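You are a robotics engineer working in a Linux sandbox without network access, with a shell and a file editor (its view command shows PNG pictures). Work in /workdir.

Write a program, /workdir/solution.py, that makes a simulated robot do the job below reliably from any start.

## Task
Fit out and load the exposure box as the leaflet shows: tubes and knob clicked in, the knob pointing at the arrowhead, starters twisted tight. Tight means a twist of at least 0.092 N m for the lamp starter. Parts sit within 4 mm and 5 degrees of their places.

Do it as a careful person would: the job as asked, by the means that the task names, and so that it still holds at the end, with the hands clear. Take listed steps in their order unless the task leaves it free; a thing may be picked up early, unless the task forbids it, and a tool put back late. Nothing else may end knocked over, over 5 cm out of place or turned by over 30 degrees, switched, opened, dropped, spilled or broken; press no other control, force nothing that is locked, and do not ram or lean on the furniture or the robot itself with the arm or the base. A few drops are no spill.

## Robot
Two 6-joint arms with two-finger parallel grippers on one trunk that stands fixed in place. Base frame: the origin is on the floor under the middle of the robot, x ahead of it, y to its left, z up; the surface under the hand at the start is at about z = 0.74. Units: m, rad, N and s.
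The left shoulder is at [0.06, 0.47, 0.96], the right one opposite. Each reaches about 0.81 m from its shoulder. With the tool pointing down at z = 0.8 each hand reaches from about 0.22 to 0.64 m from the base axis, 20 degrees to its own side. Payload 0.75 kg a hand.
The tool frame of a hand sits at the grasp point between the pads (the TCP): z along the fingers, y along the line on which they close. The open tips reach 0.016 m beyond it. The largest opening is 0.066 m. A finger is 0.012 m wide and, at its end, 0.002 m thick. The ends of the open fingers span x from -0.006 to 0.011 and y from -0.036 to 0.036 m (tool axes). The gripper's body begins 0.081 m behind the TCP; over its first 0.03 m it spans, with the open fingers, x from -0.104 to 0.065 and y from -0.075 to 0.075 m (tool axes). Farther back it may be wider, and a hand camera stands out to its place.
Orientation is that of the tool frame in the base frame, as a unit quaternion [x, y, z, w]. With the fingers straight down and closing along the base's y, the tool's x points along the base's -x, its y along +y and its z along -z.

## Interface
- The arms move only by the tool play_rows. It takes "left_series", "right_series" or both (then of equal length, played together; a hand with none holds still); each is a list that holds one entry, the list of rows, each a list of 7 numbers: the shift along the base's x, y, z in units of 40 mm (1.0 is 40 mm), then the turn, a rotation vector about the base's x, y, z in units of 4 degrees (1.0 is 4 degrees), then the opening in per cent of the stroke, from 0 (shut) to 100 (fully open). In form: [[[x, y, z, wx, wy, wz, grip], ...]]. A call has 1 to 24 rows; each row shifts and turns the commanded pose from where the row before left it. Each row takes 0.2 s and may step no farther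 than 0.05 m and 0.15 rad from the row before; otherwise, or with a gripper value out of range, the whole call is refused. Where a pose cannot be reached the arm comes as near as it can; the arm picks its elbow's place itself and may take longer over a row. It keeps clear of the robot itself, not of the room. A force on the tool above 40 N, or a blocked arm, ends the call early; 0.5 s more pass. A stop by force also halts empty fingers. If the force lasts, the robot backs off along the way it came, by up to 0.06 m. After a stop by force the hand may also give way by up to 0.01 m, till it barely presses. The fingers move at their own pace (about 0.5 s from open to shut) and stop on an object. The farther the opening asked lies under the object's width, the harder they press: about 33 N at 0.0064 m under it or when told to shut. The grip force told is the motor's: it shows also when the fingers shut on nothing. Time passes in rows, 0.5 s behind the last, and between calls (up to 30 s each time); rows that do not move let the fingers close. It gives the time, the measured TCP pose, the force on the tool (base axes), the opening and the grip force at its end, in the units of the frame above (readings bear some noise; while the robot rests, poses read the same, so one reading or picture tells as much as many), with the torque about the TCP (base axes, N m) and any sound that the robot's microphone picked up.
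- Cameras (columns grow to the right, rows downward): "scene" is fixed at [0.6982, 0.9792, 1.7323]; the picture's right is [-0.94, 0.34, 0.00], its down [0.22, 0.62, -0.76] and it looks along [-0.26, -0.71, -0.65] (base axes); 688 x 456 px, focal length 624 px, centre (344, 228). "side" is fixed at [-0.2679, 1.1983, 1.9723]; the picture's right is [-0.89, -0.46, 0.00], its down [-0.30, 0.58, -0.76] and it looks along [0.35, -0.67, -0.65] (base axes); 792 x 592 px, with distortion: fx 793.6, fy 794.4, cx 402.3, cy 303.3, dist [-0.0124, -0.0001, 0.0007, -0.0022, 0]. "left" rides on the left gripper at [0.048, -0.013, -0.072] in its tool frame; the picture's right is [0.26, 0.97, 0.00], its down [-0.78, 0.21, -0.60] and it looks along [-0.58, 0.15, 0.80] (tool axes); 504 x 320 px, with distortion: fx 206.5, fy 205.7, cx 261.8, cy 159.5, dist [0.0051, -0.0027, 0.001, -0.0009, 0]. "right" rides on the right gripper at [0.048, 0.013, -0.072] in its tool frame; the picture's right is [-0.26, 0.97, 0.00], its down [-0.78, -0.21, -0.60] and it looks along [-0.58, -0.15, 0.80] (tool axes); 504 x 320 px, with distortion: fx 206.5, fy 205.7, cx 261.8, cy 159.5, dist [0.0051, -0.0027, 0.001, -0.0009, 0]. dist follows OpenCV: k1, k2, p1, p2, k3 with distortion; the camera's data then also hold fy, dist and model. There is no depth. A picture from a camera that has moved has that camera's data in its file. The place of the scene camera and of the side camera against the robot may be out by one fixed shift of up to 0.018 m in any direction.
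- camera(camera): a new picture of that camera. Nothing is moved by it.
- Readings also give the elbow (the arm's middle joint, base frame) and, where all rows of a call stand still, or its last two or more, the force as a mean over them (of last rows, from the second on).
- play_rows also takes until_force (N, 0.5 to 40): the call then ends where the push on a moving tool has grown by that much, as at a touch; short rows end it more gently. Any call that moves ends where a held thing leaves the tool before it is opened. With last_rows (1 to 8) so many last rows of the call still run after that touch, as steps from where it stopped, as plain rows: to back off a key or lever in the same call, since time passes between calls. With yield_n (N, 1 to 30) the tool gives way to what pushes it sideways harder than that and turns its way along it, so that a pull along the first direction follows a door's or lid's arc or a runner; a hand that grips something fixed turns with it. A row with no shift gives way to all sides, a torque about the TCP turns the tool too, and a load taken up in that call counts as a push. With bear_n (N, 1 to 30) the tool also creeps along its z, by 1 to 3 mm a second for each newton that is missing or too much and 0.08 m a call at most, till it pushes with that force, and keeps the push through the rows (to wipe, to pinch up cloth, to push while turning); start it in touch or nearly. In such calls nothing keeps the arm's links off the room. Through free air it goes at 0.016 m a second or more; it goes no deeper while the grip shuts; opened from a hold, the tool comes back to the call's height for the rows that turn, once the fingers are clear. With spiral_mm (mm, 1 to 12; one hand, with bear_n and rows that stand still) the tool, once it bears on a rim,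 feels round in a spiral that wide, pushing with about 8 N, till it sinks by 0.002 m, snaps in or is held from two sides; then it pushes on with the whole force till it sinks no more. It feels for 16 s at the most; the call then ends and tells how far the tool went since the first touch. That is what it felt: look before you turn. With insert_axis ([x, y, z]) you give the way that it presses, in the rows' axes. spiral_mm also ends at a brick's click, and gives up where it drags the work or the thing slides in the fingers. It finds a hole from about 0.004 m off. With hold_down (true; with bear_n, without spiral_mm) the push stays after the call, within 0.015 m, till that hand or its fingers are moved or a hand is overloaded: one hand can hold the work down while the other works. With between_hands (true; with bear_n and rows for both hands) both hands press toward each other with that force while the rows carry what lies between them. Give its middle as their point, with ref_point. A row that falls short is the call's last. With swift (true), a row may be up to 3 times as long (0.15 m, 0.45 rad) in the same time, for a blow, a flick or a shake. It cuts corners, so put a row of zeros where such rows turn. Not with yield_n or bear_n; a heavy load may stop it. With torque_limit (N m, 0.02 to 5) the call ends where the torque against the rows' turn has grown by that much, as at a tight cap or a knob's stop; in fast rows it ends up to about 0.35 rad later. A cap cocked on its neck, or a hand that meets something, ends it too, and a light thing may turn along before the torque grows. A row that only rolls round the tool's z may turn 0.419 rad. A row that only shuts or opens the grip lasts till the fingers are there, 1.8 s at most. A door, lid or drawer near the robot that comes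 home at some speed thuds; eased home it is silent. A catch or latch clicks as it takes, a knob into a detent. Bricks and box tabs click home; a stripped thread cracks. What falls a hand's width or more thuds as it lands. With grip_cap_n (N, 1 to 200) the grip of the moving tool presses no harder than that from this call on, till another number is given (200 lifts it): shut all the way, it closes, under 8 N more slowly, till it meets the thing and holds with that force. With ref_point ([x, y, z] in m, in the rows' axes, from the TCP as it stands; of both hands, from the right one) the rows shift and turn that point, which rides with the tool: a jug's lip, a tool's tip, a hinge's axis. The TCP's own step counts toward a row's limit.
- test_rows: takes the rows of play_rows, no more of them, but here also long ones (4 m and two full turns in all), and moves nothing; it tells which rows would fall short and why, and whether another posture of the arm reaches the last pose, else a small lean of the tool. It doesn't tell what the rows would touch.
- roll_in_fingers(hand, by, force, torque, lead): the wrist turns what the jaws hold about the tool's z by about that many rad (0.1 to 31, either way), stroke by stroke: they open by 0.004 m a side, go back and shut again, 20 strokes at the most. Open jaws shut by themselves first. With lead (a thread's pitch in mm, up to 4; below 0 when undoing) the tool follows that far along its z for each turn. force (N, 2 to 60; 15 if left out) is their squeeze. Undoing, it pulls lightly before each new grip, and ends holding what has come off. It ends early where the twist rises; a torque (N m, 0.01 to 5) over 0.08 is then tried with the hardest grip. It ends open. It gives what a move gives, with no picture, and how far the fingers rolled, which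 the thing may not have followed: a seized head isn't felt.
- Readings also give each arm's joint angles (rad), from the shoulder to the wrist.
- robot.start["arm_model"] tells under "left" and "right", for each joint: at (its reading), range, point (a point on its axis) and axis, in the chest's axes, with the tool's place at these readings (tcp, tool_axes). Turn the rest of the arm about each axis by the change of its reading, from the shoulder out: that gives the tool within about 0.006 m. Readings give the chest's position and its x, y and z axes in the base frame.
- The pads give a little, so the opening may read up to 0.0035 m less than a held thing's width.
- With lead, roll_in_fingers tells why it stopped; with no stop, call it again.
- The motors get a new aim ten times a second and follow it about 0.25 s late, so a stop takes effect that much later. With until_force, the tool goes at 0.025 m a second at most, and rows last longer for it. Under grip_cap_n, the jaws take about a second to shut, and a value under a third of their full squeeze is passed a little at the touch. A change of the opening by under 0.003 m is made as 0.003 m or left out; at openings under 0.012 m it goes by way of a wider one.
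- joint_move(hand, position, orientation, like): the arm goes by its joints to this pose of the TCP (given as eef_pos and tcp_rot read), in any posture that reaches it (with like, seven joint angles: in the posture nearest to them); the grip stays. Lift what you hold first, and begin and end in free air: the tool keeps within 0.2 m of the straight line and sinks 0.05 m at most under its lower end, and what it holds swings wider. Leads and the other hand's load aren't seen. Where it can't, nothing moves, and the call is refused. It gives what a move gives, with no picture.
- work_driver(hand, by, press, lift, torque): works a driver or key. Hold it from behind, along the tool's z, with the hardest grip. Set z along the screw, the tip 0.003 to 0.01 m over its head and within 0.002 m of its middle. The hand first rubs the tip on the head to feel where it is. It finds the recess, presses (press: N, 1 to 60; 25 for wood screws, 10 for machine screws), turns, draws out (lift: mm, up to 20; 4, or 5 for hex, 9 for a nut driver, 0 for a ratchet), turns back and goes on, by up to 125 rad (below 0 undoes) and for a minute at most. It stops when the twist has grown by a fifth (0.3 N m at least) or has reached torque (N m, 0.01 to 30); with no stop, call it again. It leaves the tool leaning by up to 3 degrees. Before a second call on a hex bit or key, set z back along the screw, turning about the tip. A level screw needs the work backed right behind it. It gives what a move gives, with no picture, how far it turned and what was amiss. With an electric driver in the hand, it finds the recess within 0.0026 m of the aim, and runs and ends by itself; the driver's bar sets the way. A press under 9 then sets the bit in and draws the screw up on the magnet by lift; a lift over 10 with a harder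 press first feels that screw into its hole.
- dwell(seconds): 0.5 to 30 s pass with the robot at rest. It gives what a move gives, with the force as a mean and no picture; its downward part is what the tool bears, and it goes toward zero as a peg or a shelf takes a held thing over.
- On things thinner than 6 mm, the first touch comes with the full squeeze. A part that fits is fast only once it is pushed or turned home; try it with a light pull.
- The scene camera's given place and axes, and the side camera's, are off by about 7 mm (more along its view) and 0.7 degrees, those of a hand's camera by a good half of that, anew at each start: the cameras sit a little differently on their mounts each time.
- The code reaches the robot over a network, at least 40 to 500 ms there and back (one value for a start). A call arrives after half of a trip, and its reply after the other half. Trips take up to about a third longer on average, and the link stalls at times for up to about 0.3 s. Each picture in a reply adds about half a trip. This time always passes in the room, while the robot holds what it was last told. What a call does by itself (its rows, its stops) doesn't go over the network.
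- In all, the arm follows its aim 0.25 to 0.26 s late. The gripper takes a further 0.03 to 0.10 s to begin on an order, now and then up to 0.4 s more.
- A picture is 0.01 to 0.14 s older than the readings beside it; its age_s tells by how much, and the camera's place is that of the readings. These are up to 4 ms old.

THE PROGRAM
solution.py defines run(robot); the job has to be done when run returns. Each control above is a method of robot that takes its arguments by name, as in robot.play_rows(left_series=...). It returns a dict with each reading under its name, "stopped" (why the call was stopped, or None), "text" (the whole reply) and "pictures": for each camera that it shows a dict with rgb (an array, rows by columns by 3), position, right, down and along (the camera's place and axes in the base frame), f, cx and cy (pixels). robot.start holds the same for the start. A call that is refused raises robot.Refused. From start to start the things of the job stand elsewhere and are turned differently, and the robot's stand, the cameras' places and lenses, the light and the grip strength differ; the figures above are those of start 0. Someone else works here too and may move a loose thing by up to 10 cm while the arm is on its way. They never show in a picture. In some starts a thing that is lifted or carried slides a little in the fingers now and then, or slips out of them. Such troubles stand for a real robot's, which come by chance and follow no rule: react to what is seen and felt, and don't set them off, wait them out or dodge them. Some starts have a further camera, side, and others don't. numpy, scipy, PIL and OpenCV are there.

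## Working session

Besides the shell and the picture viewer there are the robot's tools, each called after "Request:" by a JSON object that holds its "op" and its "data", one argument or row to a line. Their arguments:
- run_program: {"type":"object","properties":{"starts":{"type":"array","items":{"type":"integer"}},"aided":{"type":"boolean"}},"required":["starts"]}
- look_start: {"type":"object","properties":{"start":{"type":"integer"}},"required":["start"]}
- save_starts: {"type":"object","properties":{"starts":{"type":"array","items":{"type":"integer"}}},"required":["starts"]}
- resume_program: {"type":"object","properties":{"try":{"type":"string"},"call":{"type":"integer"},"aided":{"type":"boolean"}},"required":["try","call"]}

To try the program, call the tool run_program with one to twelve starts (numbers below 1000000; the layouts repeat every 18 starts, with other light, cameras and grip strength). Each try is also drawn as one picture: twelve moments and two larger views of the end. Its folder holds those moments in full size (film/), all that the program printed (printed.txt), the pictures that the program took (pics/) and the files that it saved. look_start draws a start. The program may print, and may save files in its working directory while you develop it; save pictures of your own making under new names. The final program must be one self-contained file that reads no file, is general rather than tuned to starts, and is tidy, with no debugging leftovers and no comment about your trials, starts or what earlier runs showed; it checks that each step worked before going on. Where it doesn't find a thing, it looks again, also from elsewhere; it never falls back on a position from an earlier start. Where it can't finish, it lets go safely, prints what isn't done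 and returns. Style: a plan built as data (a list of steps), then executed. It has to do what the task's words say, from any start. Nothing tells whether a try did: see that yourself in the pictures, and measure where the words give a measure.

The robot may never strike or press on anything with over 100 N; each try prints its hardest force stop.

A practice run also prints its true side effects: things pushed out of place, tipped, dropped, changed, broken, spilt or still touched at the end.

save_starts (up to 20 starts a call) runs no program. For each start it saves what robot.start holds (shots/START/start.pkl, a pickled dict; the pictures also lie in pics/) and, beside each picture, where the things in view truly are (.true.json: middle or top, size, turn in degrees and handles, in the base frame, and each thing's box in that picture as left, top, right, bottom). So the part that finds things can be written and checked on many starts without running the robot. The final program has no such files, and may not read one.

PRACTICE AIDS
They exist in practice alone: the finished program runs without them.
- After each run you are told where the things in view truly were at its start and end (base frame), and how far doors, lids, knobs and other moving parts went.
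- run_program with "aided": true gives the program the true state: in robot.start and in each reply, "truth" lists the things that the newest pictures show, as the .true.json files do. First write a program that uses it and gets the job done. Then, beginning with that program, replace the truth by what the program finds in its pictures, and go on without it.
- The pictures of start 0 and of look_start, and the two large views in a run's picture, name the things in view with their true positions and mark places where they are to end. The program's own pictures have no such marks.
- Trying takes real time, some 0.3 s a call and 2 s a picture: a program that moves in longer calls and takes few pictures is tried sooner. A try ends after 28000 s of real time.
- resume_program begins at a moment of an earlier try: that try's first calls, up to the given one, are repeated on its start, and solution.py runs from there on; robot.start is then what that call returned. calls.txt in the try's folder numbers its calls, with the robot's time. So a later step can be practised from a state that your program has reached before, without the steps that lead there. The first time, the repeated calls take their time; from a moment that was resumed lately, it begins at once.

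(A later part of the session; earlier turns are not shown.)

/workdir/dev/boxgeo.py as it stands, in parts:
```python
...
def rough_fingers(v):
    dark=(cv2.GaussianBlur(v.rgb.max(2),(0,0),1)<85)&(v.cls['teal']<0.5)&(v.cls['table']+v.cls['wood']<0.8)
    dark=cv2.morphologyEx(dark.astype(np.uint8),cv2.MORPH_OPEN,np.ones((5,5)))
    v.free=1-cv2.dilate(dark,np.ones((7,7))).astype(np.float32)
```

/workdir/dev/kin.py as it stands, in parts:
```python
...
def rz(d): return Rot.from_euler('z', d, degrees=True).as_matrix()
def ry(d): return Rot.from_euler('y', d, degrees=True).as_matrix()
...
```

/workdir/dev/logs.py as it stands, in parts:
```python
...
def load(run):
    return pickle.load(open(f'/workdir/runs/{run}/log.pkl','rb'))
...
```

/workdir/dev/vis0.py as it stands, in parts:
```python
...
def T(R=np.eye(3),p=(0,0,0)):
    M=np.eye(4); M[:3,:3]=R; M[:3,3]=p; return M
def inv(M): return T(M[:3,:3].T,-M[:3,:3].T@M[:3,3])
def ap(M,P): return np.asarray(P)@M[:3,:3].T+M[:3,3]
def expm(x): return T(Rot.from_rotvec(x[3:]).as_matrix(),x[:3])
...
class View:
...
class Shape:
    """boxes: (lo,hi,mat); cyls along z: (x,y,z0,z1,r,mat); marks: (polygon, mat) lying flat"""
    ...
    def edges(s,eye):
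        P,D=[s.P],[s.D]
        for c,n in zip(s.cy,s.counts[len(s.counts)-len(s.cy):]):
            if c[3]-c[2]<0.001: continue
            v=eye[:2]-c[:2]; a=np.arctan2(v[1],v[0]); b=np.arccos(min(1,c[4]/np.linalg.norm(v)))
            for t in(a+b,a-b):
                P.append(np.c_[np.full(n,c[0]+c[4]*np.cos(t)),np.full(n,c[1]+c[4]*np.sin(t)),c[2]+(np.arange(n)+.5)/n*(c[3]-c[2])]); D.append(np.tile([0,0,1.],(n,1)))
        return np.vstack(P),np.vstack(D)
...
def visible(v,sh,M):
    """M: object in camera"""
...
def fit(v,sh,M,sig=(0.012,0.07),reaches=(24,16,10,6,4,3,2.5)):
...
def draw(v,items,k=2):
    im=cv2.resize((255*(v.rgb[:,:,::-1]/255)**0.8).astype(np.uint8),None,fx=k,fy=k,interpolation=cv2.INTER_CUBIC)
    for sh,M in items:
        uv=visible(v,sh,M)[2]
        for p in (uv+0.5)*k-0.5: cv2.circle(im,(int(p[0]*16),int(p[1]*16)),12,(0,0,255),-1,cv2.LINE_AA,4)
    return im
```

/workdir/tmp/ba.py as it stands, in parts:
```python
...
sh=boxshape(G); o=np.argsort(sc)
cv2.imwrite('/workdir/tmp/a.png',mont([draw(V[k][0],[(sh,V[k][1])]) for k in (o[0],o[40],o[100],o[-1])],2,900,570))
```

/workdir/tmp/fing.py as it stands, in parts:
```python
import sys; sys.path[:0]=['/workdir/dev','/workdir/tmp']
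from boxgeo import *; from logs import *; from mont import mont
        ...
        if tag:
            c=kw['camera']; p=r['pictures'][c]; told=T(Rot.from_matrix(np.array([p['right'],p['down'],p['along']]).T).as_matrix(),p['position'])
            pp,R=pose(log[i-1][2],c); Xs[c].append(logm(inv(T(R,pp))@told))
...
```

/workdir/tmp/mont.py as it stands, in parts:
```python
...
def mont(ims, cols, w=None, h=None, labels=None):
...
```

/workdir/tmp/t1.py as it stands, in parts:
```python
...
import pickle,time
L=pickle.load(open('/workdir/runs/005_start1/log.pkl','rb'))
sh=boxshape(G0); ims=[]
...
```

```bash
cd /workdir
cat > tmp/parts.py <<'E'
import sys; sys.path[:0]=['/workdir/dev','/workdir/tmp']
from boxgeo import *; from mont import mont; import pickle
L=pickle.load(open('/workdir/runs/005_start1/log.pkl','rb'))
def frame(a,b,w,h,m):
    return [((s*(a-w),-b,0),(s*a,b,h),m) for s in(-1,1)]+[((-a+w,s*(b-w),0),(a-w,s*b,h),m) for s in(-1,1)]
def mk(kind,G,counts=None):
    g=type('G',(),{k:v/1000 for k,v in G.items()})
    if kind=='glass': return Shape(frame(.104,.078,g.w,.018,'steel'),[(g.sx,g.sy,g.z-.0002,g.z,g.sr,'black')],counts=counts)
    if kind=='screen': return Shape(frame(.0895,.0635,g.w,g.h,'wood')+[((-.0895+g.w,-.0635+g.w,0),(.0895-g.w,.0635-g.w,g.z),'pink')],counts=counts)
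    if kind=='pad': return Shape([((-.069,-.043,0),(.069,.043,g.f),'black'),((-.069,-.043,g.f),(.069,.043,g.t),'wood'),((-g.hx,-g.hy,g.t),(g.hx,g.hy,g.hz),'brown')],[(s*g.px,0,g.t,g.pz,g.pr,'steel') for s in(-1,1)],counts=counts)
    if kind=='weight': return Shape([],[(0,0,0,.02,.022,'red'),(0,0,.0196,.02001,g.r,'black')],counts=counts)
    if kind=='knob': return Shape([((-g.w,g.y0,g.h),(g.w,g.y1,g.h+.0005),'white')],[(0,0,0,g.h,.015,'black')],counts=counts,step=.0015)
    if kind=='starter': return Shape([],[(0,0,-g.h,g.b0,.0105,'white'),(0,0,g.b0,g.b1,.0105,'green'),(0,0,g.b1,g.h,.0105,'white')],counts=counts)
    if kind=='tube': return Shape([],[(0,0,-.068,-g.c,g.rc,'steel'),(0,0,-g.c,g.c,g.r,'lilac'),(0,0,g.c,.068,g.rc,'steel')],counts=counts)
flat=lambda x,y,a:T(rz(a),[x,y,.74]); lie=lambda x,y,z,a:T(rz(a)@ry(90),[x,y,z])
J={'glass':(dict(w=12,sx=0,sy=14,z=4,sr=9),[(22,flat(.539,.394,14)),(23,flat(.539,.394,14))]),
'screen':(dict(w=18,z=1,h=28),[(24,flat(.288,.298,-114)),(25,flat(.288,.298,-114))]),
'pad':(dict(f=12,t=18,hx=7,hy=22,hz=50,px=40,pz=45,pr=3),[(15,flat(.252,-.292,-92)),(16,flat(.252,-.292,-92))]),
'weight':(dict(r=4.5),[(17,flat(.388,-.385,0))]),
'knob':(dict(w=1.5,y0=2,y1=15,h=16.4),[(11,flat(.484,-.479,-92)),(12,flat(.484,-.479,-92))]),
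'starter':(dict(h=18,b0=5,b1=11),[(5,lie(.529,-.138,.7505,102)),(6,lie(.529,-.138,.7505,102)),(9,lie(.386,-.227,.7505,-9)),(10,lie(.386,-.227,.7505,-9))]),
'tube':(dict(c=58,r=8,rc=8),[(13,lie(.45,-.306,.753,-90)),(13,lie(.632,-.306,.748,110)),(14,lie(.45,-.306,.753,-90))])}
ims=[]
for kind,(G,obs) in J.items():
    E=[]
    for k,W in obs:
        p=L[k][2]['pictures'][L[k][1]]; v=View(p,p['rgb'])
        if kind!='knob': rough_fingers(v)
        if kind in('glass','weight'): v.free[:]=np.maximum(v.free,cv2.morphologyEx(v.free,cv2.MORPH_CLOSE,np.ones((0,0)) if 0 else np.ones((41,41))))
        D=expm(np.array([.007,-.002,-.004,-.04,-.04,-.05] if L[k][1]=='right' else [.009,.0065,.004,.005,-.043,.057]))
        sh=mk(kind,G); best=max((fit(v,sh,T(p=[a,b,0])@D@inv(v.told)@W,sig=(.006,.03),reaches=(10,6,4,3)) for a in(-.008,0,.008) for b in(-.008,0,.008)),key=lambda t:t[1]['score'] if t[1] else 0)
        E.append([v,best[0]])
    keys=list(G)
    for it in range(10):
        sh=mk(kind,G); sh2=[mk(kind,dict(G,**{k:G[k]+.01}),sh.counts) for k in keys]; H=np.eye(len(keys))/3**2; g=np.zeros(len(keys))
        for e in E:
            v=e[0]; e[1],o=fit(v,sh,e[1],sig=(.003,.01),reaches=(5,) if it<5 else (3,)); M=e[1]
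            eye=inv(M)[:3,3]; P=sh.edges(eye)[0][o['idx']]; C=ap(M,P); n=o['n']; r=o['r']
            gr=np.c_[n*v.f/C[:,2:],-(n*v.f*C[:,:2]).sum(1)/C[:,2]**2]; Jp=np.c_[gr,np.cross(C-M[:3,3],gr)]
            Jg=np.array([(((s2.edges(eye)[0][o['idx']]-P)@M[:3,:3].T)*gr).sum(1)/.01 for s2 in sh2]).T
            w=o['q']/(1+(r/(3 if it<5 else 1))**2)**2; A=Jp.T@(Jp*w[:,None])+np.diag([1e4]*3+[1e3]*3); Bm=Jp.T@(Jg*w[:,None])
            H+=Jg.T@(Jg*w[:,None])-Bm.T@np.linalg.solve(A,Bm); g+=Jg.T@(w*r)-Bm.T@np.linalg.solve(A,Jp.T@(w*r))
        for k,d in zip(keys,np.linalg.solve(H,g)): G[k]+=d
    print(kind,{k:round(float(x),1) for k,x in G.items()})
    for v,M in E[:2]:
        uv=visible(v,mk(kind,G),M)[2]; lo=np.maximum(uv.min(0)-10,0).astype(int)*3; hi=(uv.max(0)+10).astype(int)*3
        ims.append(draw(v,[(mk(kind,G),M)],3)[lo[1]:hi[1],lo[0]:hi[0]])
cv2.imwrite('/workdir/tmp/a.png',mont(ims,5,380,330))
E
python3 tmp/parts.py
```

```text
glass {'w': 11.2, 'sx': -0.1, 'sy': 11.5, 'z': 5.3, 'sr': 11.1}
screen {'w': 17.8, 'z': 3.1, 'h': 28.1}
pad {'f': 2.8, 't': 14.3, 'hx': 6.8, 'hy': 23.5, 'hz': 40.0, 'px': 42.7, 'pz': 38.8, 'pr': 3.7}
weight {'r': 4.5}
knob {'w': 1.7, 'y0': 1.1, 'y1': 11.5, 'h': 15.4}
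starter {'h': 17.2, 'b0': 6.4, 'b1': 12.1}
tube {'c': 57.8, 'r': 7.8, 'rc': 7.9}
```

```bash
cd /workdir && ls -la . dev tmp runs && cat dev/kin.py dev/base0.py dev/rec.py dev/logs.py
```

```text
.:
total 44
drwxr-xr-x  8 agent agent 4096 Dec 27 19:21 .
drwxr-xr-x 22 root  root  4096 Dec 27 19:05 ..
drwxr-xr-x  2 agent agent 4096 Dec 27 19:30 dev
drwxr-xr-x  2 agent agent 4096 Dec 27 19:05 pics
drwxr-xr-x 10 agent agent 4096 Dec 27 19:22 runs
drwxr-xr-x 20 agent agent 4096 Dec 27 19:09 shots
-rw-r--r--  1 agent agent 6575 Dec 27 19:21 solution.py
drwxr-xr-x  3 agent agent 4096 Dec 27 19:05 start0
drwxr-xr-x  2 agent agent 4096 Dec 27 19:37 tmp

dev:
total 52
drwxr-xr-x 2 agent agent 4096 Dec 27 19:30 .
drwxr-xr-x 8 agent agent 4096 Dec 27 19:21 ..
-rw-r--r-- 1 agent agent 2636 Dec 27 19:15 base0.py
-rw-r--r-- 1 agent agent 1744 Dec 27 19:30 boxgeo.py
-rw-r--r-- 1 agent agent  990 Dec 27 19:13 e2.py
-rw-r--r-- 1 agent agent 1310 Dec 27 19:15 e3.py
-rw-r--r-- 1 agent agent 1877 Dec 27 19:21 e4.py
-rw-r--r-- 1 agent agent 1500 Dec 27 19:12 kin.py
-rw-r--r-- 1 agent agent 1238 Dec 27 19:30 logs.py
-rw-r--r-- 1 agent agent  661 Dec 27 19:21 rec.py
-rw-r--r-- 1 agent agent 8203 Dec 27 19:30 vis0.py

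runs:
total 40
drwxr-xr-x 10 agent agent 4096 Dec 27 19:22 .
drwxr-xr-x  8 agent agent 4096 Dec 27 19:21 ..
drwxr-xr-x  3 agent agent 4096 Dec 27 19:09 002_start1
drwxr-xr-x  4 agent agent 4096 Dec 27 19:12 003_start1
drwxr-xr-x  4 agent agent 4096 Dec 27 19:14 004_start1
drwxr-xr-x  4 agent agent 4096 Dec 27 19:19 005_start1
drwxr-xr-x  4 agent agent 4096 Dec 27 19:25 006_start0
drwxr-xr-x  4 agent agent 4096 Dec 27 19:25 006_start11
drwxr-xr-x  4 agent agent 4096 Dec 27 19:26 006_start13
drwxr-xr-x  4 agent agent 4096 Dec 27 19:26 006_start8

tmp:
total 11460
drwxr-xr-x 2 agent agent    4096 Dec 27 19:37 .
drwxr-xr-x 8 agent agent    4096 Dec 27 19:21 ..
-rw-r--r-- 1 agent agent 1439130 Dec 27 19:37 a.png
-rw-r--r-- 1 agent agent 2073888 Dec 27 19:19 b.png
-rw-r--r-- 1 agent agent   52546 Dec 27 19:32 ba.pkl
-rw-r--r-- 1 agent agent    1944 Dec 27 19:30 ba.py
-rw-r--r-- 1 agent agent    2233 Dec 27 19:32 err.py
-rw-r--r-- 1 agent agent    3873 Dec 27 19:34 fing.py
-rw-r--r-- 1 agent agent     800 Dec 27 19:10 mont.py
-rw-r--r-- 1 agent agent    1181 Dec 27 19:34 mounts.pkl
-rw-r--r-- 1 agent agent    4089 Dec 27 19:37 parts.py
-rw-r--r-- 1 agent agent 4032063 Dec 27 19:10 scenes0.png
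-rw-r--r-- 1 agent agent 4090381 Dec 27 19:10 scenes1.png
-rw-r--r-- 1 agent agent     530 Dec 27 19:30 t1.py
import numpy as np
from scipy.spatial.transform import Rotation as Rot
np.set_printoptions(precision=4, suppress=True, linewidth=200)
DOWN = np.diag([-1.0, 1.0, -1.0])
def rz(d): return Rot.from_euler('z', d, degrees=True).as_matrix()
def ry(d): return Rot.from_euler('y', d, degrees=True).as_matrix()
def rx(d): return Rot.from_euler('x', d, degrees=True).as_matrix()
SH={'left':np.array([0.06,0.47,0.96]),'right':np.array([0.06,-0.47,0.96])}
L1,L2,L3,OFF=0.30594,0.3,0.1997,np.arctan2(0.06,0.3)
LO=np.array([-3.054,-1.815,0.035,-3.054,-1.8326,-3.054]); HI=np.array([3.054,1.2217,3.106,3.054,2.199,3.054])
def fk(side,q):
    s=-1 if side=='left' else 1
    d=np.degrees
    A=rz(d(s*q[0])); e=SH[side]+A@ry(d(q[1]+OFF))@[0,0,L1]
    B=A@ry(d(q[1]+q[2])); w=e+B@[0,0,L2]
    R=B@rz(d(s*q[3]))@ry(d(q[4]))@rz(d(s*q[5]))
    return w+R@[0,0,L3],R
def ik(side,p,R):
    s=-1 if side=='left' else 1
    w=np.array(p)-R[:,2]*L3-SH[side]; r=np.hypot(w[0],w[1]); D=np.linalg.norm(w)
    if D>L1+L2: return None
    yaw=np.arctan2(w[1],w[0]); a=np.arctan2(r,w[2])
    b=np.arccos(np.clip((L1*L1+D*D-L2*L2)/(2*L1*D),-1,1)); c=np.arccos(np.clip((L2*L2+D*D-L1*L1)/(2*L2*D),-1,1))
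    q1=a-b-OFF; q2=a+c-q1
    M=(rz(np.degrees(yaw))@ry(np.degrees(a+c))).T@R
    q4=np.arccos(np.clip(M[2,2],-1,1)); q3=np.arctan2(M[1,2],M[0,2]); q5=np.arctan2(M[2,1],-M[2,0])
    return np.array([s*yaw,q1,q2,s*q3,q4,s*q5])
def margin(side,p,R):
    q=ik(side,p,R)
    return -1 if q is None else min((q-LO).min(),(HI-q).min())
import pickle, time
LOG=[]
class Arm:
    def __init__(s, robot, side):
        s.robot, s.side = robot, side
        s.read(robot.start); s.cp, s.cR = s.p.copy(), s.R.copy(); s.grip=100
    def read(s, r):
        s.r=r; s.p=np.array(r[s.side+'_eef_pos']); s.R=Rot.from_quat(r[s.side+'_tcp_rot']).as_matrix()
        s.F=np.array(r[s.side+'_contact_force']); s.T=np.array(r[s.side+'_wrist_torque']); s.gap=r[s.side+'_finger_gap']
    def play(s, poses, **kw):
        rows=[]
        for p,R in poses:
            rows.append(list((p-s.cp)/0.04)+list(np.degrees(Rot.from_matrix(R@s.cR.T).as_rotvec())/4)+[s.grip]); s.cp,s.cR=np.array(p,float),R
        for k in range(0,len(rows),24):
            r=s.robot.play_rows(**{s.side+'_series':[rows[k:k+24]]},**kw)
        s.read(r)
        extra=[l for l in r['text'].split('\n') if not l.startswith(('left_','right_','time_s','chest','left joints','right joints'))]
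        print(s.side,'cmd',s.cp,'err',((s.p-s.cp)*1000).round(1),'rot',np.degrees(Rot.from_matrix(s.R@s.cR.T).as_rotvec()).round(1),'F',s.F,s.gap,r['stopped'],extra)
        return r
    def move(s, p, R, step=0.04, **kw):
        d=np.array(p)-s.cp; w=Rot.from_matrix(R@s.cR.T).as_rotvec()
        n=int(max(1,np.ceil(np.linalg.norm(d)/step),np.ceil(np.linalg.norm(w)/0.14)))
        return s.play([(s.cp+d*k/n,Rot.from_rotvec(w*k/n).as_matrix()@s.cR) for k in range(1,n+1)],**kw)
    def jmove(s,p,R):
        q0,q1=ik(s.side,s.cp,s.cR),ik(s.side,p,R)
        for n in range(1,200):
            P=[fk(s.side,q0+(q1-q0)*k/n) for k in range(n+1)]
            if all(np.linalg.norm(a[0]-b[0])<0.045 and Rot.from_matrix(a[1]@b[1].T).magnitude()<0.14 for a,b in zip(P,P[1:])): break
        return s.play(P[1:])
    def snap(s,tag):
        r=s.robot.camera(camera=s.side); LOG.append((tag,s.side,dict(r),dict(s.r))); return r
def cam_mount(side):
    sg=1 if side=='right' else -1
    return np.array([0.048,sg*0.013,-0.072]), np.array([-0.58,-sg*0.15,0.80])
def look(A,target,dist,yaw,tilt,tag,aim=None):
    """tool = rz(yaw) ry(tilt) DOWN; tilt>0 turns the camera toward straight down"""
    R=rz(yaw)@ry(tilt)@DOWN; o,a=cam_mount(A.side)
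    a=np.array([-0.45,a[1],0.88]) if aim is None else aim
    p=np.array(target)-R@a/np.linalg.norm(a)*dist-R@o
    m=margin(A.side,p,R)
    if m<0.02: print('skip',tag,p,m); return
    if np.linalg.norm(p[:2]-A.cp[:2])>0.06 or Rot.from_matrix(R@A.cR.T).magnitude()>0.3:
        if A.cp[2]<0.86 and margin(A.side,[*A.cp[:2],0.87],A.cR)>0: A.move([*A.cp[:2],0.87],A.cR)
        if p[2]<0.86 and margin(A.side,[*p[:2],0.87],R)>0: A.jmove([*p[:2],0.87],R)
    A.jmove(p,R); A.snap(tag)
import pickle as _pk
class Rec:
    """development only: records every call and reply"""
    def __init__(s,robot):
        s._r=robot; s.start=robot.start; s.Refused=robot.Refused; s.log=[('start',{},s._strip(robot.start),None)]; s.tag=None
    def _strip(s,r):
        r=dict(r)
        if r.get('pictures'): r['pictures']={c:{k:v for k,v in p.items() if k!='rgb'} for c,p in r['pictures'].items()}
        return r
    def __getattr__(s,name):
        f=getattr(s._r,name)
        def call(**kw):
            r=f(**kw); s.log.append((name,kw,s._strip(r),s.tag)); s.tag=None; return r
        return call
    def save(s): _pk.dump(s.log,open('log.pkl','wb'))
import pickle, json, cv2, numpy as np, glob, os
from kin import *
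def load(run):
    return pickle.load(open(f'/workdir/runs/{run}/log.pkl','rb'))
def rgb(run,i,cam):
    return cv2.imread(f'/workdir/runs/{run}/pics/{i:03d}_{cam}.png')[:,:,::-1].copy()
def pose(r,s): return np.array(r[s+'_eef_pos']),Rot.from_quat(r[s+'_tcp_rot']).as_matrix()
def commanded(log):
    c={s:pose(log[0][2],s) for s in('left','right')}; out=[]
    for name,kw,r,tag in log:
        for s in c:
            for row in kw.get(s+'_series',[[]])[0]:
                c[s]=(c[s][0]+np.array(row[:3])*0.04,Rot.from_rotvec(np.radians(row[3:6])*4).as_matrix()@c[s][1])
        out.append(dict(c))
    return out
_maps={}
def rgb(run,i,cam):
    """picture of camera call i (files are matched by order)"""
    if run not in _maps:
        log=load(run); m={}
        for c in('left','right','scene','side'):
            files=sorted(glob.glob(f'/workdir/runs/{run}/pics/*_{c}.png'),key=lambda f:int(os.path.basename(f).split('_')[0]))
            idx=[k for k,e in enumerate(log) if c in (e[2].get('pictures') or {})]
            m.update({(k,c):f for k,f in zip(idx[::-1],files[::-1])})
        _maps[run]=m
    return cv2.imread(_maps[run][i,cam])[:,:,::-1].copy()
```

```bash
cd /workdir && cat dev/vis0.py dev/boxgeo.py tmp/parts.py
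```

```text
"""first model-fit tool, used to learn the geometry"""
import numpy as np, cv2
from kin import *
from scipy.spatial.transform import Rotation as Rot
def T(R=np.eye(3),p=(0,0,0)):
    M=np.eye(4); M[:3,:3]=R; M[:3,3]=p; return M
def inv(M): return T(M[:3,:3].T,-M[:3,:3].T@M[:3,3])
def ap(M,P): return np.asarray(P)@M[:3,:3].T+M[:3,3]
def expm(x): return T(Rot.from_rotvec(x[3:]).as_matrix(),x[:3])
def logm(M): return np.r_[M[:3,3],Rot.from_matrix(M[:3,:3]).as_rotvec()]
PROTO={'teal':((-0.42,0.17),(0.2,0.09)),'table':((0.2,-0.22),(0.08,0.1)),'white':((-0.02,-0.02),(0.07,0.07)),'wood':((0.25,-0.65),(0.1,0.22)),
 'brown':((0.55,-0.45),(0.15,0.17)),'red':((1.1,-0.08),(0.3,0.12)),'pink':((0.75,0.42),(0.2,0.13)),'lilac':((0.04,0.23),(0.06,0.09)),'green':((-0.7,-0.42),(0.3,0.2))}
class View:
    def __init__(s,pic,rgb):
        s.rgb=rgb; s.f=np.array([pic['f'],pic.get('fy',pic['f'])]); s.c=np.array([pic['cx'],pic['cy']]); s.dist=np.array(pic.get('dist',[0]*5),float)
        R=np.array([pic['right'],pic['down'],pic['along']]).T; s.told=T(Rot.from_matrix(R).as_matrix(),pic['position'])
        s.img=cv2.GaussianBlur(rgb.astype(np.float32),(0,0),0.6)/255*1.2
        L=np.log(cv2.GaussianBlur(rgb.astype(np.float32),(0,0),0.8)+4); s.ch=np.dstack([L[...,0]-L[...,1],L[...,2]-L[...,1]])
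        lk={k:np.exp(-0.5*(((s.ch-np.float32(m))/np.float32(sd))**2).sum(2)) for k,(m,sd) in PROTO.items()}
        tot=sum(lk.values())+0.01; s.cls={k:(v/tot).astype(np.float32) for k,v in lk.items()}
        s.free=np.ones(rgb.shape[:2],np.float32)
    def project(s,P):
        z=np.maximum(P[...,2],1e-3); x,y=P[...,0]/z,P[...,1]/z; r=np.minimum(x*x+y*y,4); k1,k2,p1,p2,_=s.dist; g=1+k1*r+k2*r*r
        return np.stack([x*g+2*p1*x*y+p2*(r+2*x*x),y*g+p1*(r+2*y*y)+2*p2*x*y],-1)*s.f+s.c
    def rays(s,uv):
        uv=np.asarray(uv,float); d=np.concatenate([(uv-s.c)/s.f,np.ones(uv.shape[:-1]+(1,))],-1)
        for _ in range(2): d[...,:2]-=(s.project(d)-uv)/s.f
        return d
def sample(im,uv):
    uv=np.asarray(uv,np.float32)
    if uv.ndim==2: return sample(im,uv[:,None])[:,0]
    return cv2.remap(im,uv[...,0],uv[...,1],cv2.INTER_LINEAR,borderMode=cv2.BORDER_CONSTANT,borderValue=0)
class Shape:
    """boxes: (lo,hi,mat); cyls along z: (x,y,z0,z1,r,mat); marks: (polygon, mat) lying flat"""
    def __init__(s,boxes=(),cyls=(),lines=(),counts=None,step=0.003):
        s.lo=np.array([np.minimum(b[0],b[1]) for b in boxes]).reshape(-1,3); s.hi=np.array([np.maximum(b[0],b[1]) for b in boxes]).reshape(-1,3)
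        s.cy=np.array([c[:5] for c in cyls],float).reshape(-1,5); s.mats=[b[2] for b in boxes]+[c[5] for c in cyls]+['other']
        segs=[]
        for lo,hi in zip(s.lo,s.hi):
            for a in range(3):
                for i in(lo,hi):
                    for j in(lo,hi):
                        p=lo.copy(); p[(a+1)%3]=i[(a+1)%3]; p[(a+2)%3]=j[(a+2)%3]; q=p.copy(); q[a]=hi[a]; segs.append((p,q))
        s.counts=counts or [int(np.linalg.norm(q-p)/step+0.4) for p,q in segs]+[int(2*np.pi*c[4]/step*1.5)+2 for c in s.cy]+[max(2,int((c[3]-c[2])/step*1.5)) for c in s.cy]
        P,D=[],[]
        for (p,q),n in zip(segs,s.counts):
            if n: P.append(p+np.outer((np.arange(n)+.5)/n,q-p)); D.append(np.tile((q-p)/np.linalg.norm(q-p),(n,1)))
        for c,n in zip(s.cy,s.counts[len(segs):]):
            a=np.arange(n)*2*np.pi/n
            for z in (c[2:4] if c[3]-c[2]>0.001 else c[3:4]):
                P.append(np.c_[c[0]+c[4]*np.cos(a),c[1]+c[4]*np.sin(a),np.full(n,z)]); D.append(np.c_[-np.sin(a),np.cos(a),0*a])
        s.P,s.D=np.vstack(P),np.vstack(D)
    def edges(s,eye):
        P,D=[s.P],[s.D]
        for c,n in zip(s.cy,s.counts[len(s.counts)-len(s.cy):]):
            if c[3]-c[2]<0.001: continue
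            v=eye[:2]-c[:2]; a=np.arctan2(v[1],v[0]); b=np.arccos(min(1,c[4]/np.linalg.norm(v)))
            for t in(a+b,a-b):
                P.append(np.c_[np.full(n,c[0]+c[4]*np.cos(t)),np.full(n,c[1]+c[4]*np.sin(t)),c[2]+(np.arange(n)+.5)/n*(c[3]-c[2])]); D.append(np.tile([0,0,1.],(n,1)))
        return np.vstack(P),np.vstack(D)
    def cast(s,eye,d):
        """depth, solid index, face code"""
        d=np.where(np.abs(d)<1e-9,1e-9,d); ts,fs=[],[]
        if len(s.lo):
            a=(s.lo-eye)[None]/d[:,None]; b=(s.hi-eye)[None]/d[:,None]; n=np.minimum(a,b); t=n.max(2); ok=(t<np.maximum(a,b).min(2))&(t>0)
            ts.append(np.where(ok,t,np.inf)); fs.append(n.argmax(2))
        if len(s.cy):
            o=eye[:2]-s.cy[:,:2]; A=(d[:,:2]**2).sum(1)[:,None]; B=d[:,:2]@o.T; C=(o**2).sum(1)-s.cy[:,4]**2; disc=B*B-A*C; sq=np.sqrt(np.maximum(disc,0))
            z0=(s.cy[:,2]-eye[2])/d[:,2:]; z1=(s.cy[:,3]-eye[2])/d[:,2:]; side=(-B-sq)/A; cap=np.minimum(z0,z1); t=np.maximum(side,cap)
            ok=(disc>0)&(t<np.minimum((-B+sq)/A,np.maximum(z0,z1)))&(t>0); ts.append(np.where(ok,t,np.inf)); fs.append(np.where(cap>side,2,3))
        t=np.hstack(ts); k=t.argmin(1); i=np.arange(len(d)); t=t[i,k]; f=np.hstack(fs)[i,k]
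        return t,np.where(np.isinf(t),len(s.mats)-1,k),np.where(np.isinf(t),-1,f)
def visible(v,sh,M):
    """M: object in camera"""
    Mi=inv(M); eye=Mi[:3,3]; P,D=sh.edges(eye); C=ap(M,P); uv=v.project(C); h,w=v.free.shape
    idx=np.flatnonzero((C[:,2]>0.02)&(uv[:,0]>2)&(uv[:,1]>2)&(uv[:,0]<w-3)&(uv[:,1]<h-3)&(np.abs(C[:,:2]/C[:,2:]).max(1)<1.6))
    if len(idx): idx=idx[sample(v.free,uv[idx])>0.9]
    C,uv=C[idx],uv[idx]; tg=v.project(C+1e-4*D[idx]@M[:3,:3].T)-uv; n=np.c_[-tg[:,1],tg[:,0]]/np.maximum(np.linalg.norm(tg,axis=1),1e-9)[:,None]
    (t0,k0,f0),(t1,k1,f1)=[sh.cast(eye,v.rays(uv+e*n)@M[:3,:3]) for e in(-0.15,0.15)]
    mats=np.array(sh.mats); m0,m1=mats[k0],mats[k1]; near=np.minimum(t0,t1)
    with np.errstate(invalid='ignore'): ok=(np.abs(near-C[:,2])<0.0025)&((m0!=m1)|(f0!=f1)|(np.abs(t0-t1)>0.003))
    return idx[ok],P[idx[ok]],uv[ok],n[ok],m0[ok],m1[ok]
def classmap(v,m): return v.cls.get({'floor':'white','hole':'teal','steel':'white','black':'white'}.get(m,m))
def search(v,uv,n,m0,m1,reach,strict):
    t=np.arange(-reach-2,reach+2.01,0.5); tg=np.c_[n[:,1],-n[:,0]]; pts=uv[:,None]+t[None,:,None]*n[:,None]
    prof=sum(sample(v.img,pts+e*tg[:,None]) for e in(-1,0,1))/3
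    g=np.linalg.norm(prof[:,5:-3]-prof[:,3:-5],axis=2); t=t[4:-4]
    w=np.ones_like(g)
    for m in set(m0)|set(m1):
        c=classmap(v,m)
        if c is None: continue
        pc=sample(c,pts); a,b=pc[:,:-8],pc[:,8:]
        for mine,theirs,here,there in((m0,m1,a,b),(m1,m0,b,a)):
            k=mine==m; w[k]*=0.1+here[k]; k=k&(theirs=='other'); w[k]*=1.1-there[k]
    fr=sample(v.free,pts); w*=fr[:,:-8]*fr[:,8:]
    peak=(g>=np.roll(g,1,1))&(g>=np.roll(g,-1,1)); peak[:,[0,-1]]=False
    sc=peak*np.minimum(g,0.1)**0.7*w*np.exp(-0.5*(t/(0.7*reach))**2); k=np.clip(sc.argmax(1),1,len(t)-2); i=np.arange(len(uv))
    a,b,c=g[i,k-1],g[i,k],g[i,k+1]; off=t[k]+0.25*(a-c)/np.minimum(a-2*b+c,-1e-6)
    q=np.clip(b/0.04,0,1)*np.minimum(w[i,k],1)*peak[i,k]
    if strict: q=q*(np.array([id(classmap(v,m)) for m in m0])!=np.array([id(classmap(v,m)) for m in m1]))
    return off,q
def fit(v,sh,M,sig=(0.012,0.07),reaches=(24,16,10,6,4,3,2.5)):
    M0=M.copy(); W=np.diag([1/sig[0]**2]*3+[1/sig[1]**2]*3); piv=T(p=[0,0,0.1])
    for reach in reaches:
        idx,P,uv,n,m0,m1=visible(v,sh,M)
        if len(idx)<10: return M,None
        off,q=search(v,uv,n,m0,m1,reach,reach>5); goal=uv+off[:,None]*n
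        for it in range(5):
            C=ap(M,P); r=((goal-v.project(C))*n).sum(1)
            g=np.c_[n*v.f/C[:,2:],-(n*v.f*C[:,:2]).sum(1)/C[:,2]**2]; J=np.c_[g,np.cross(C-piv[:3,3],g)]
            s=max(0.6,reach/(3+it)); w=q/(1+(r/s)**2)**2/s**2/4
            x=np.linalg.solve(J.T@(J*w[:,None])+W,J.T@(w*r)-W@logm(inv(piv)@M@inv(M0)@piv)); M=piv@expm(x)@inv(piv)@M
    r=((goal-v.project(ap(M,P)))*n).sum(1)
    return M,dict(idx=idx,goal=goal,n=n,q=q,r=r,score=(q*(np.abs(r)<1)).sum()/len(q),m0=m0,m1=m1)
def draw(v,items,k=2):
    im=cv2.resize((255*(v.rgb[:,:,::-1]/255)**0.8).astype(np.uint8),None,fx=k,fy=k,interpolation=cv2.INTER_CUBIC)
    for sh,M in items:
        uv=visible(v,sh,M)[2]
        for p in (uv+0.5)*k-0.5: cv2.circle(im,(int(p[0]*16),int(p[1]*16)),12,(0,0,255),-1,cv2.LINE_AA,4)
    return im
from vis0 import *
G0=dict(hw=.084,y0=-.159,y1=-.061,y2=.159,top=.054,rim=.005,ledge=.046,notch=.04,wx=.068,wy=.094,floor=.004,pan=.034,phw=.084,
 sx0=-.036,sx1=.008,sx2=.052,sy=-.095,ro=.0148,ri=.011,rz=.001,kx=-.055,ky=-.132,kr=.003,kz=.012,cp=.036,cw=.011,b0=.069,b1=.076,bz=.03,j0=.058,j1=.066,jz=.022,jw=.0085,sz=.01,cx=0.0,cy=0.0)
def boxshape(G,counts=None):
    g=type('G',(),G); yc=(g.y1+g.y2)/2; hl=(g.y2-g.y1)/2; B=[];C=[]
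    B.append(((-g.phw,g.y0,0),(g.phw,g.y1,g.pan),'teal')); B.append(((-g.wx,yc-g.wy,0),(g.wx,yc+g.wy,g.floor),'floor'))
    for s in(-1,1):
        B.append(((s*g.wx,g.y1,0),(s*g.hw,g.y2,g.ledge),'teal')); B.append(((-g.wx,yc+s*g.wy,0),(g.wx,yc+s*hl,g.ledge),'teal'))
        B.append(((-g.hw,yc+s*(hl-g.rim),g.ledge),(g.hw,yc+s*hl,g.top),'teal'))
        for t in(-1,1): B.append(((s*(g.hw-g.rim),yc+t*g.notch,g.ledge),(s*g.hw,yc+t*(hl-g.rim),g.top),'teal'))
        for x in(-g.cp+g.cx,g.cx,g.cp+g.cx):
            y=yc+g.cy
            B.append(((x-g.cw,y+s*g.b0,g.floor),(x+g.cw,y+s*g.b1,g.bz),'white')); B.append(((x-g.jw,y+s*g.j0,g.floor),(x+g.jw,y+s*g.j1,g.sz),'white'))
            for t in(-1,1): B.append(((x+t*g.jw,y+s*g.j0,g.floor),(x+t*g.cw,y+s*g.j1,g.jz),'white'))
    for x in(g.sx0,g.sx1,g.sx2):
        C.append((x,g.sy,g.pan+g.rz-.0005,g.pan+g.rz,g.ro,'white')); C.append((x,g.sy,g.pan+g.rz-.0005,g.pan+g.rz+1e-5,g.ri,'hole'))
    C.append((g.kx,g.ky,g.pan,g.pan+g.kz,g.kr,'steel'))
    return Shape(B,C,counts=counts)
def rough_fingers(v):
    dark=(cv2.GaussianBlur(v.rgb.max(2),(0,0),1)<85)&(v.cls['teal']<0.5)&(v.cls['table']+v.cls['wood']<0.8)
    dark=cv2.morphologyEx(dark.astype(np.uint8),cv2.MORPH_OPEN,np.ones((5,5)))
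    v.free=1-cv2.dilate(dark,np.ones((7,7))).astype(np.float32)
import sys; sys.path[:0]=['/workdir/dev','/workdir/tmp']
from boxgeo import *; from mont import mont; import pickle
L=pickle.load(open('/workdir/runs/005_start1/log.pkl','rb'))
def frame(a,b,w,h,m):
    return [((s*(a-w),-b,0),(s*a,b,h),m) for s in(-1,1)]+[((-a+w,s*(b-w),0),(a-w,s*b,h),m) for s in(-1,1)]
def mk(kind,G,counts=None):
    g=type('G',(),{k:v/1000 for k,v in G.items()})
    if kind=='glass': return Shape(frame(.104,.078,g.w,.018,'steel'),[(g.sx,g.sy,g.z-.0002,g.z,g.sr,'black')],counts=counts)
    if kind=='screen': return Shape(frame(.0895,.0635,g.w,g.h,'wood')+[((-.0895+g.w,-.0635+g.w,0),(.0895-g.w,.0635-g.w,g.z),'pink')],counts=counts)
    if kind=='pad': return Shape([((-.069,-.043,0),(.069,.043,g.f),'black'),((-.069,-.043,g.f),(.069,.043,g.t),'wood'),((-g.hx,-g.hy,g.t),(g.hx,g.hy,g.hz),'brown')],[(s*g.px,0,g.t,g.pz,g.pr,'steel') for s in(-1,1)],counts=counts)
    if kind=='weight': return Shape([],[(0,0,0,.02,.022,'red'),(0,0,.0196,.02001,g.r,'black')],counts=counts)
    if kind=='knob': return Shape([((-g.w,g.y0,g.h),(g.w,g.y1,g.h+.0005),'white')],[(0,0,0,g.h,.015,'black')],counts=counts,step=.0015)
    if kind=='starter': return Shape([],[(0,0,-g.h,g.b0,.0105,'white'),(0,0,g.b0,g.b1,.0105,'green'),(0,0,g.b1,g.h,.0105,'white')],counts=counts)
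    if kind=='tube': return Shape([],[(0,0,-.068,-g.c,g.rc,'steel'),(0,0,-g.c,g.c,g.r,'lilac'),(0,0,g.c,.068,g.rc,'steel')],counts=counts)
flat=lambda x,y,a:T(rz(a),[x,y,.74]); lie=lambda x,y,z,a:T(rz(a)@ry(90),[x,y,z])
J={'glass':(dict(w=12,sx=0,sy=14,z=4,sr=9),[(22,flat(.539,.394,14)),(23,flat(.539,.394,14))]),
'screen':(dict(w=18,z=1,h=28),[(24,flat(.288,.298,-114)),(25,flat(.288,.298,-114))]),
'pad':(dict(f=12,t=18,hx=7,hy=22,hz=50,px=40,pz=45,pr=3),[(15,flat(.252,-.292,-92)),(16,flat(.252,-.292,-92))]),
'weight':(dict(r=4.5),[(17,flat(.388,-.385,0))]),
'knob':(dict(w=1.5,y0=2,y1=15,h=16.4),[(11,flat(.484,-.479,-92)),(12,flat(.484,-.479,-92))]),
'starter':(dict(h=18,b0=5,b1=11),[(5,lie(.529,-.138,.7505,102)),(6,lie(.529,-.138,.7505,102)),(9,lie(.386,-.227,.7505,-9)),(10,lie(.386,-.227,.7505,-9))]),
'tube':(dict(c=58,r=8,rc=8),[(13,lie(.45,-.306,.753,-90)),(13,lie(.632,-.306,.748,110)),(14,lie(.45,-.306,.753,-90))])}
ims=[]
for kind,(G,obs) in J.items():
    E=[]
    for k,W in obs:
        p=L[k][2]['pictures'][L[k][1]]; v=View(p,p['rgb'])
        if kind!='knob': rough_fingers(v)
        if kind in('glass','weight'): v.free[:]=np.maximum(v.free,cv2.morphologyEx(v.free,cv2.MORPH_CLOSE,np.ones((0,0)) if 0 else np.ones((41,41))))
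        D=expm(np.array([.007,-.002,-.004,-.04,-.04,-.05] if L[k][1]=='right' else [.009,.0065,.004,.005,-.043,.057]))
        sh=mk(kind,G); best=max((fit(v,sh,T(p=[a,b,0])@D@inv(v.told)@W,sig=(.006,.03),reaches=(10,6,4,3)) for a in(-.008,0,.008) for b in(-.008,0,.008)),key=lambda t:t[1]['score'] if t[1] else 0)
        E.append([v,best[0]])
    keys=list(G)
    for it in range(10):
        sh=mk(kind,G); sh2=[mk(kind,dict(G,**{k:G[k]+.01}),sh.counts) for k in keys]; H=np.eye(len(keys))/3**2; g=np.zeros(len(keys))
        for e in E:
            v=e[0]; e[1],o=fit(v,sh,e[1],sig=(.003,.01),reaches=(5,) if it<5 else (3,)); M=e[1]
            eye=inv(M)[:3,3]; P=sh.edges(eye)[0][o['idx']]; C=ap(M,P); n=o['n']; r=o['r']
            gr=np.c_[n*v.f/C[:,2:],-(n*v.f*C[:,:2]).sum(1)/C[:,2]**2]; Jp=np.c_[gr,np.cross(C-M[:3,3],gr)]
            Jg=np.array([(((s2.edges(eye)[0][o['idx']]-P)@M[:3,:3].T)*gr).sum(1)/.01 for s2 in sh2]).T
            w=o['q']/(1+(r/(3 if it<5 else 1))**2)**2; A=Jp.T@(Jp*w[:,None])+np.diag([1e4]*3+[1e3]*3); Bm=Jp.T@(Jg*w[:,None])
            H+=Jg.T@(Jg*w[:,None])-Bm.T@np.linalg.solve(A,Bm); g+=Jg.T@(w*r)-Bm.T@np.linalg.solve(A,Jp.T@(w*r))
        for k,d in zip(keys,np.linalg.solve(H,g)): G[k]+=d
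    print(kind,{k:round(float(x),1) for k,x in G.items()})
    for v,M in E[:2]:
        uv=visible(v,mk(kind,G),M)[2]; lo=np.maximum(uv.min(0)-10,0).astype(int)*3; hi=(uv.max(0)+10).astype(int)*3
        ims.append(draw(v,[(mk(kind,G),M)],3)[lo[1]:hi[1],lo[0]:hi[0]])
cv2.imwrite('/workdir/tmp/a.png',mont(ims,5,380,330))
```

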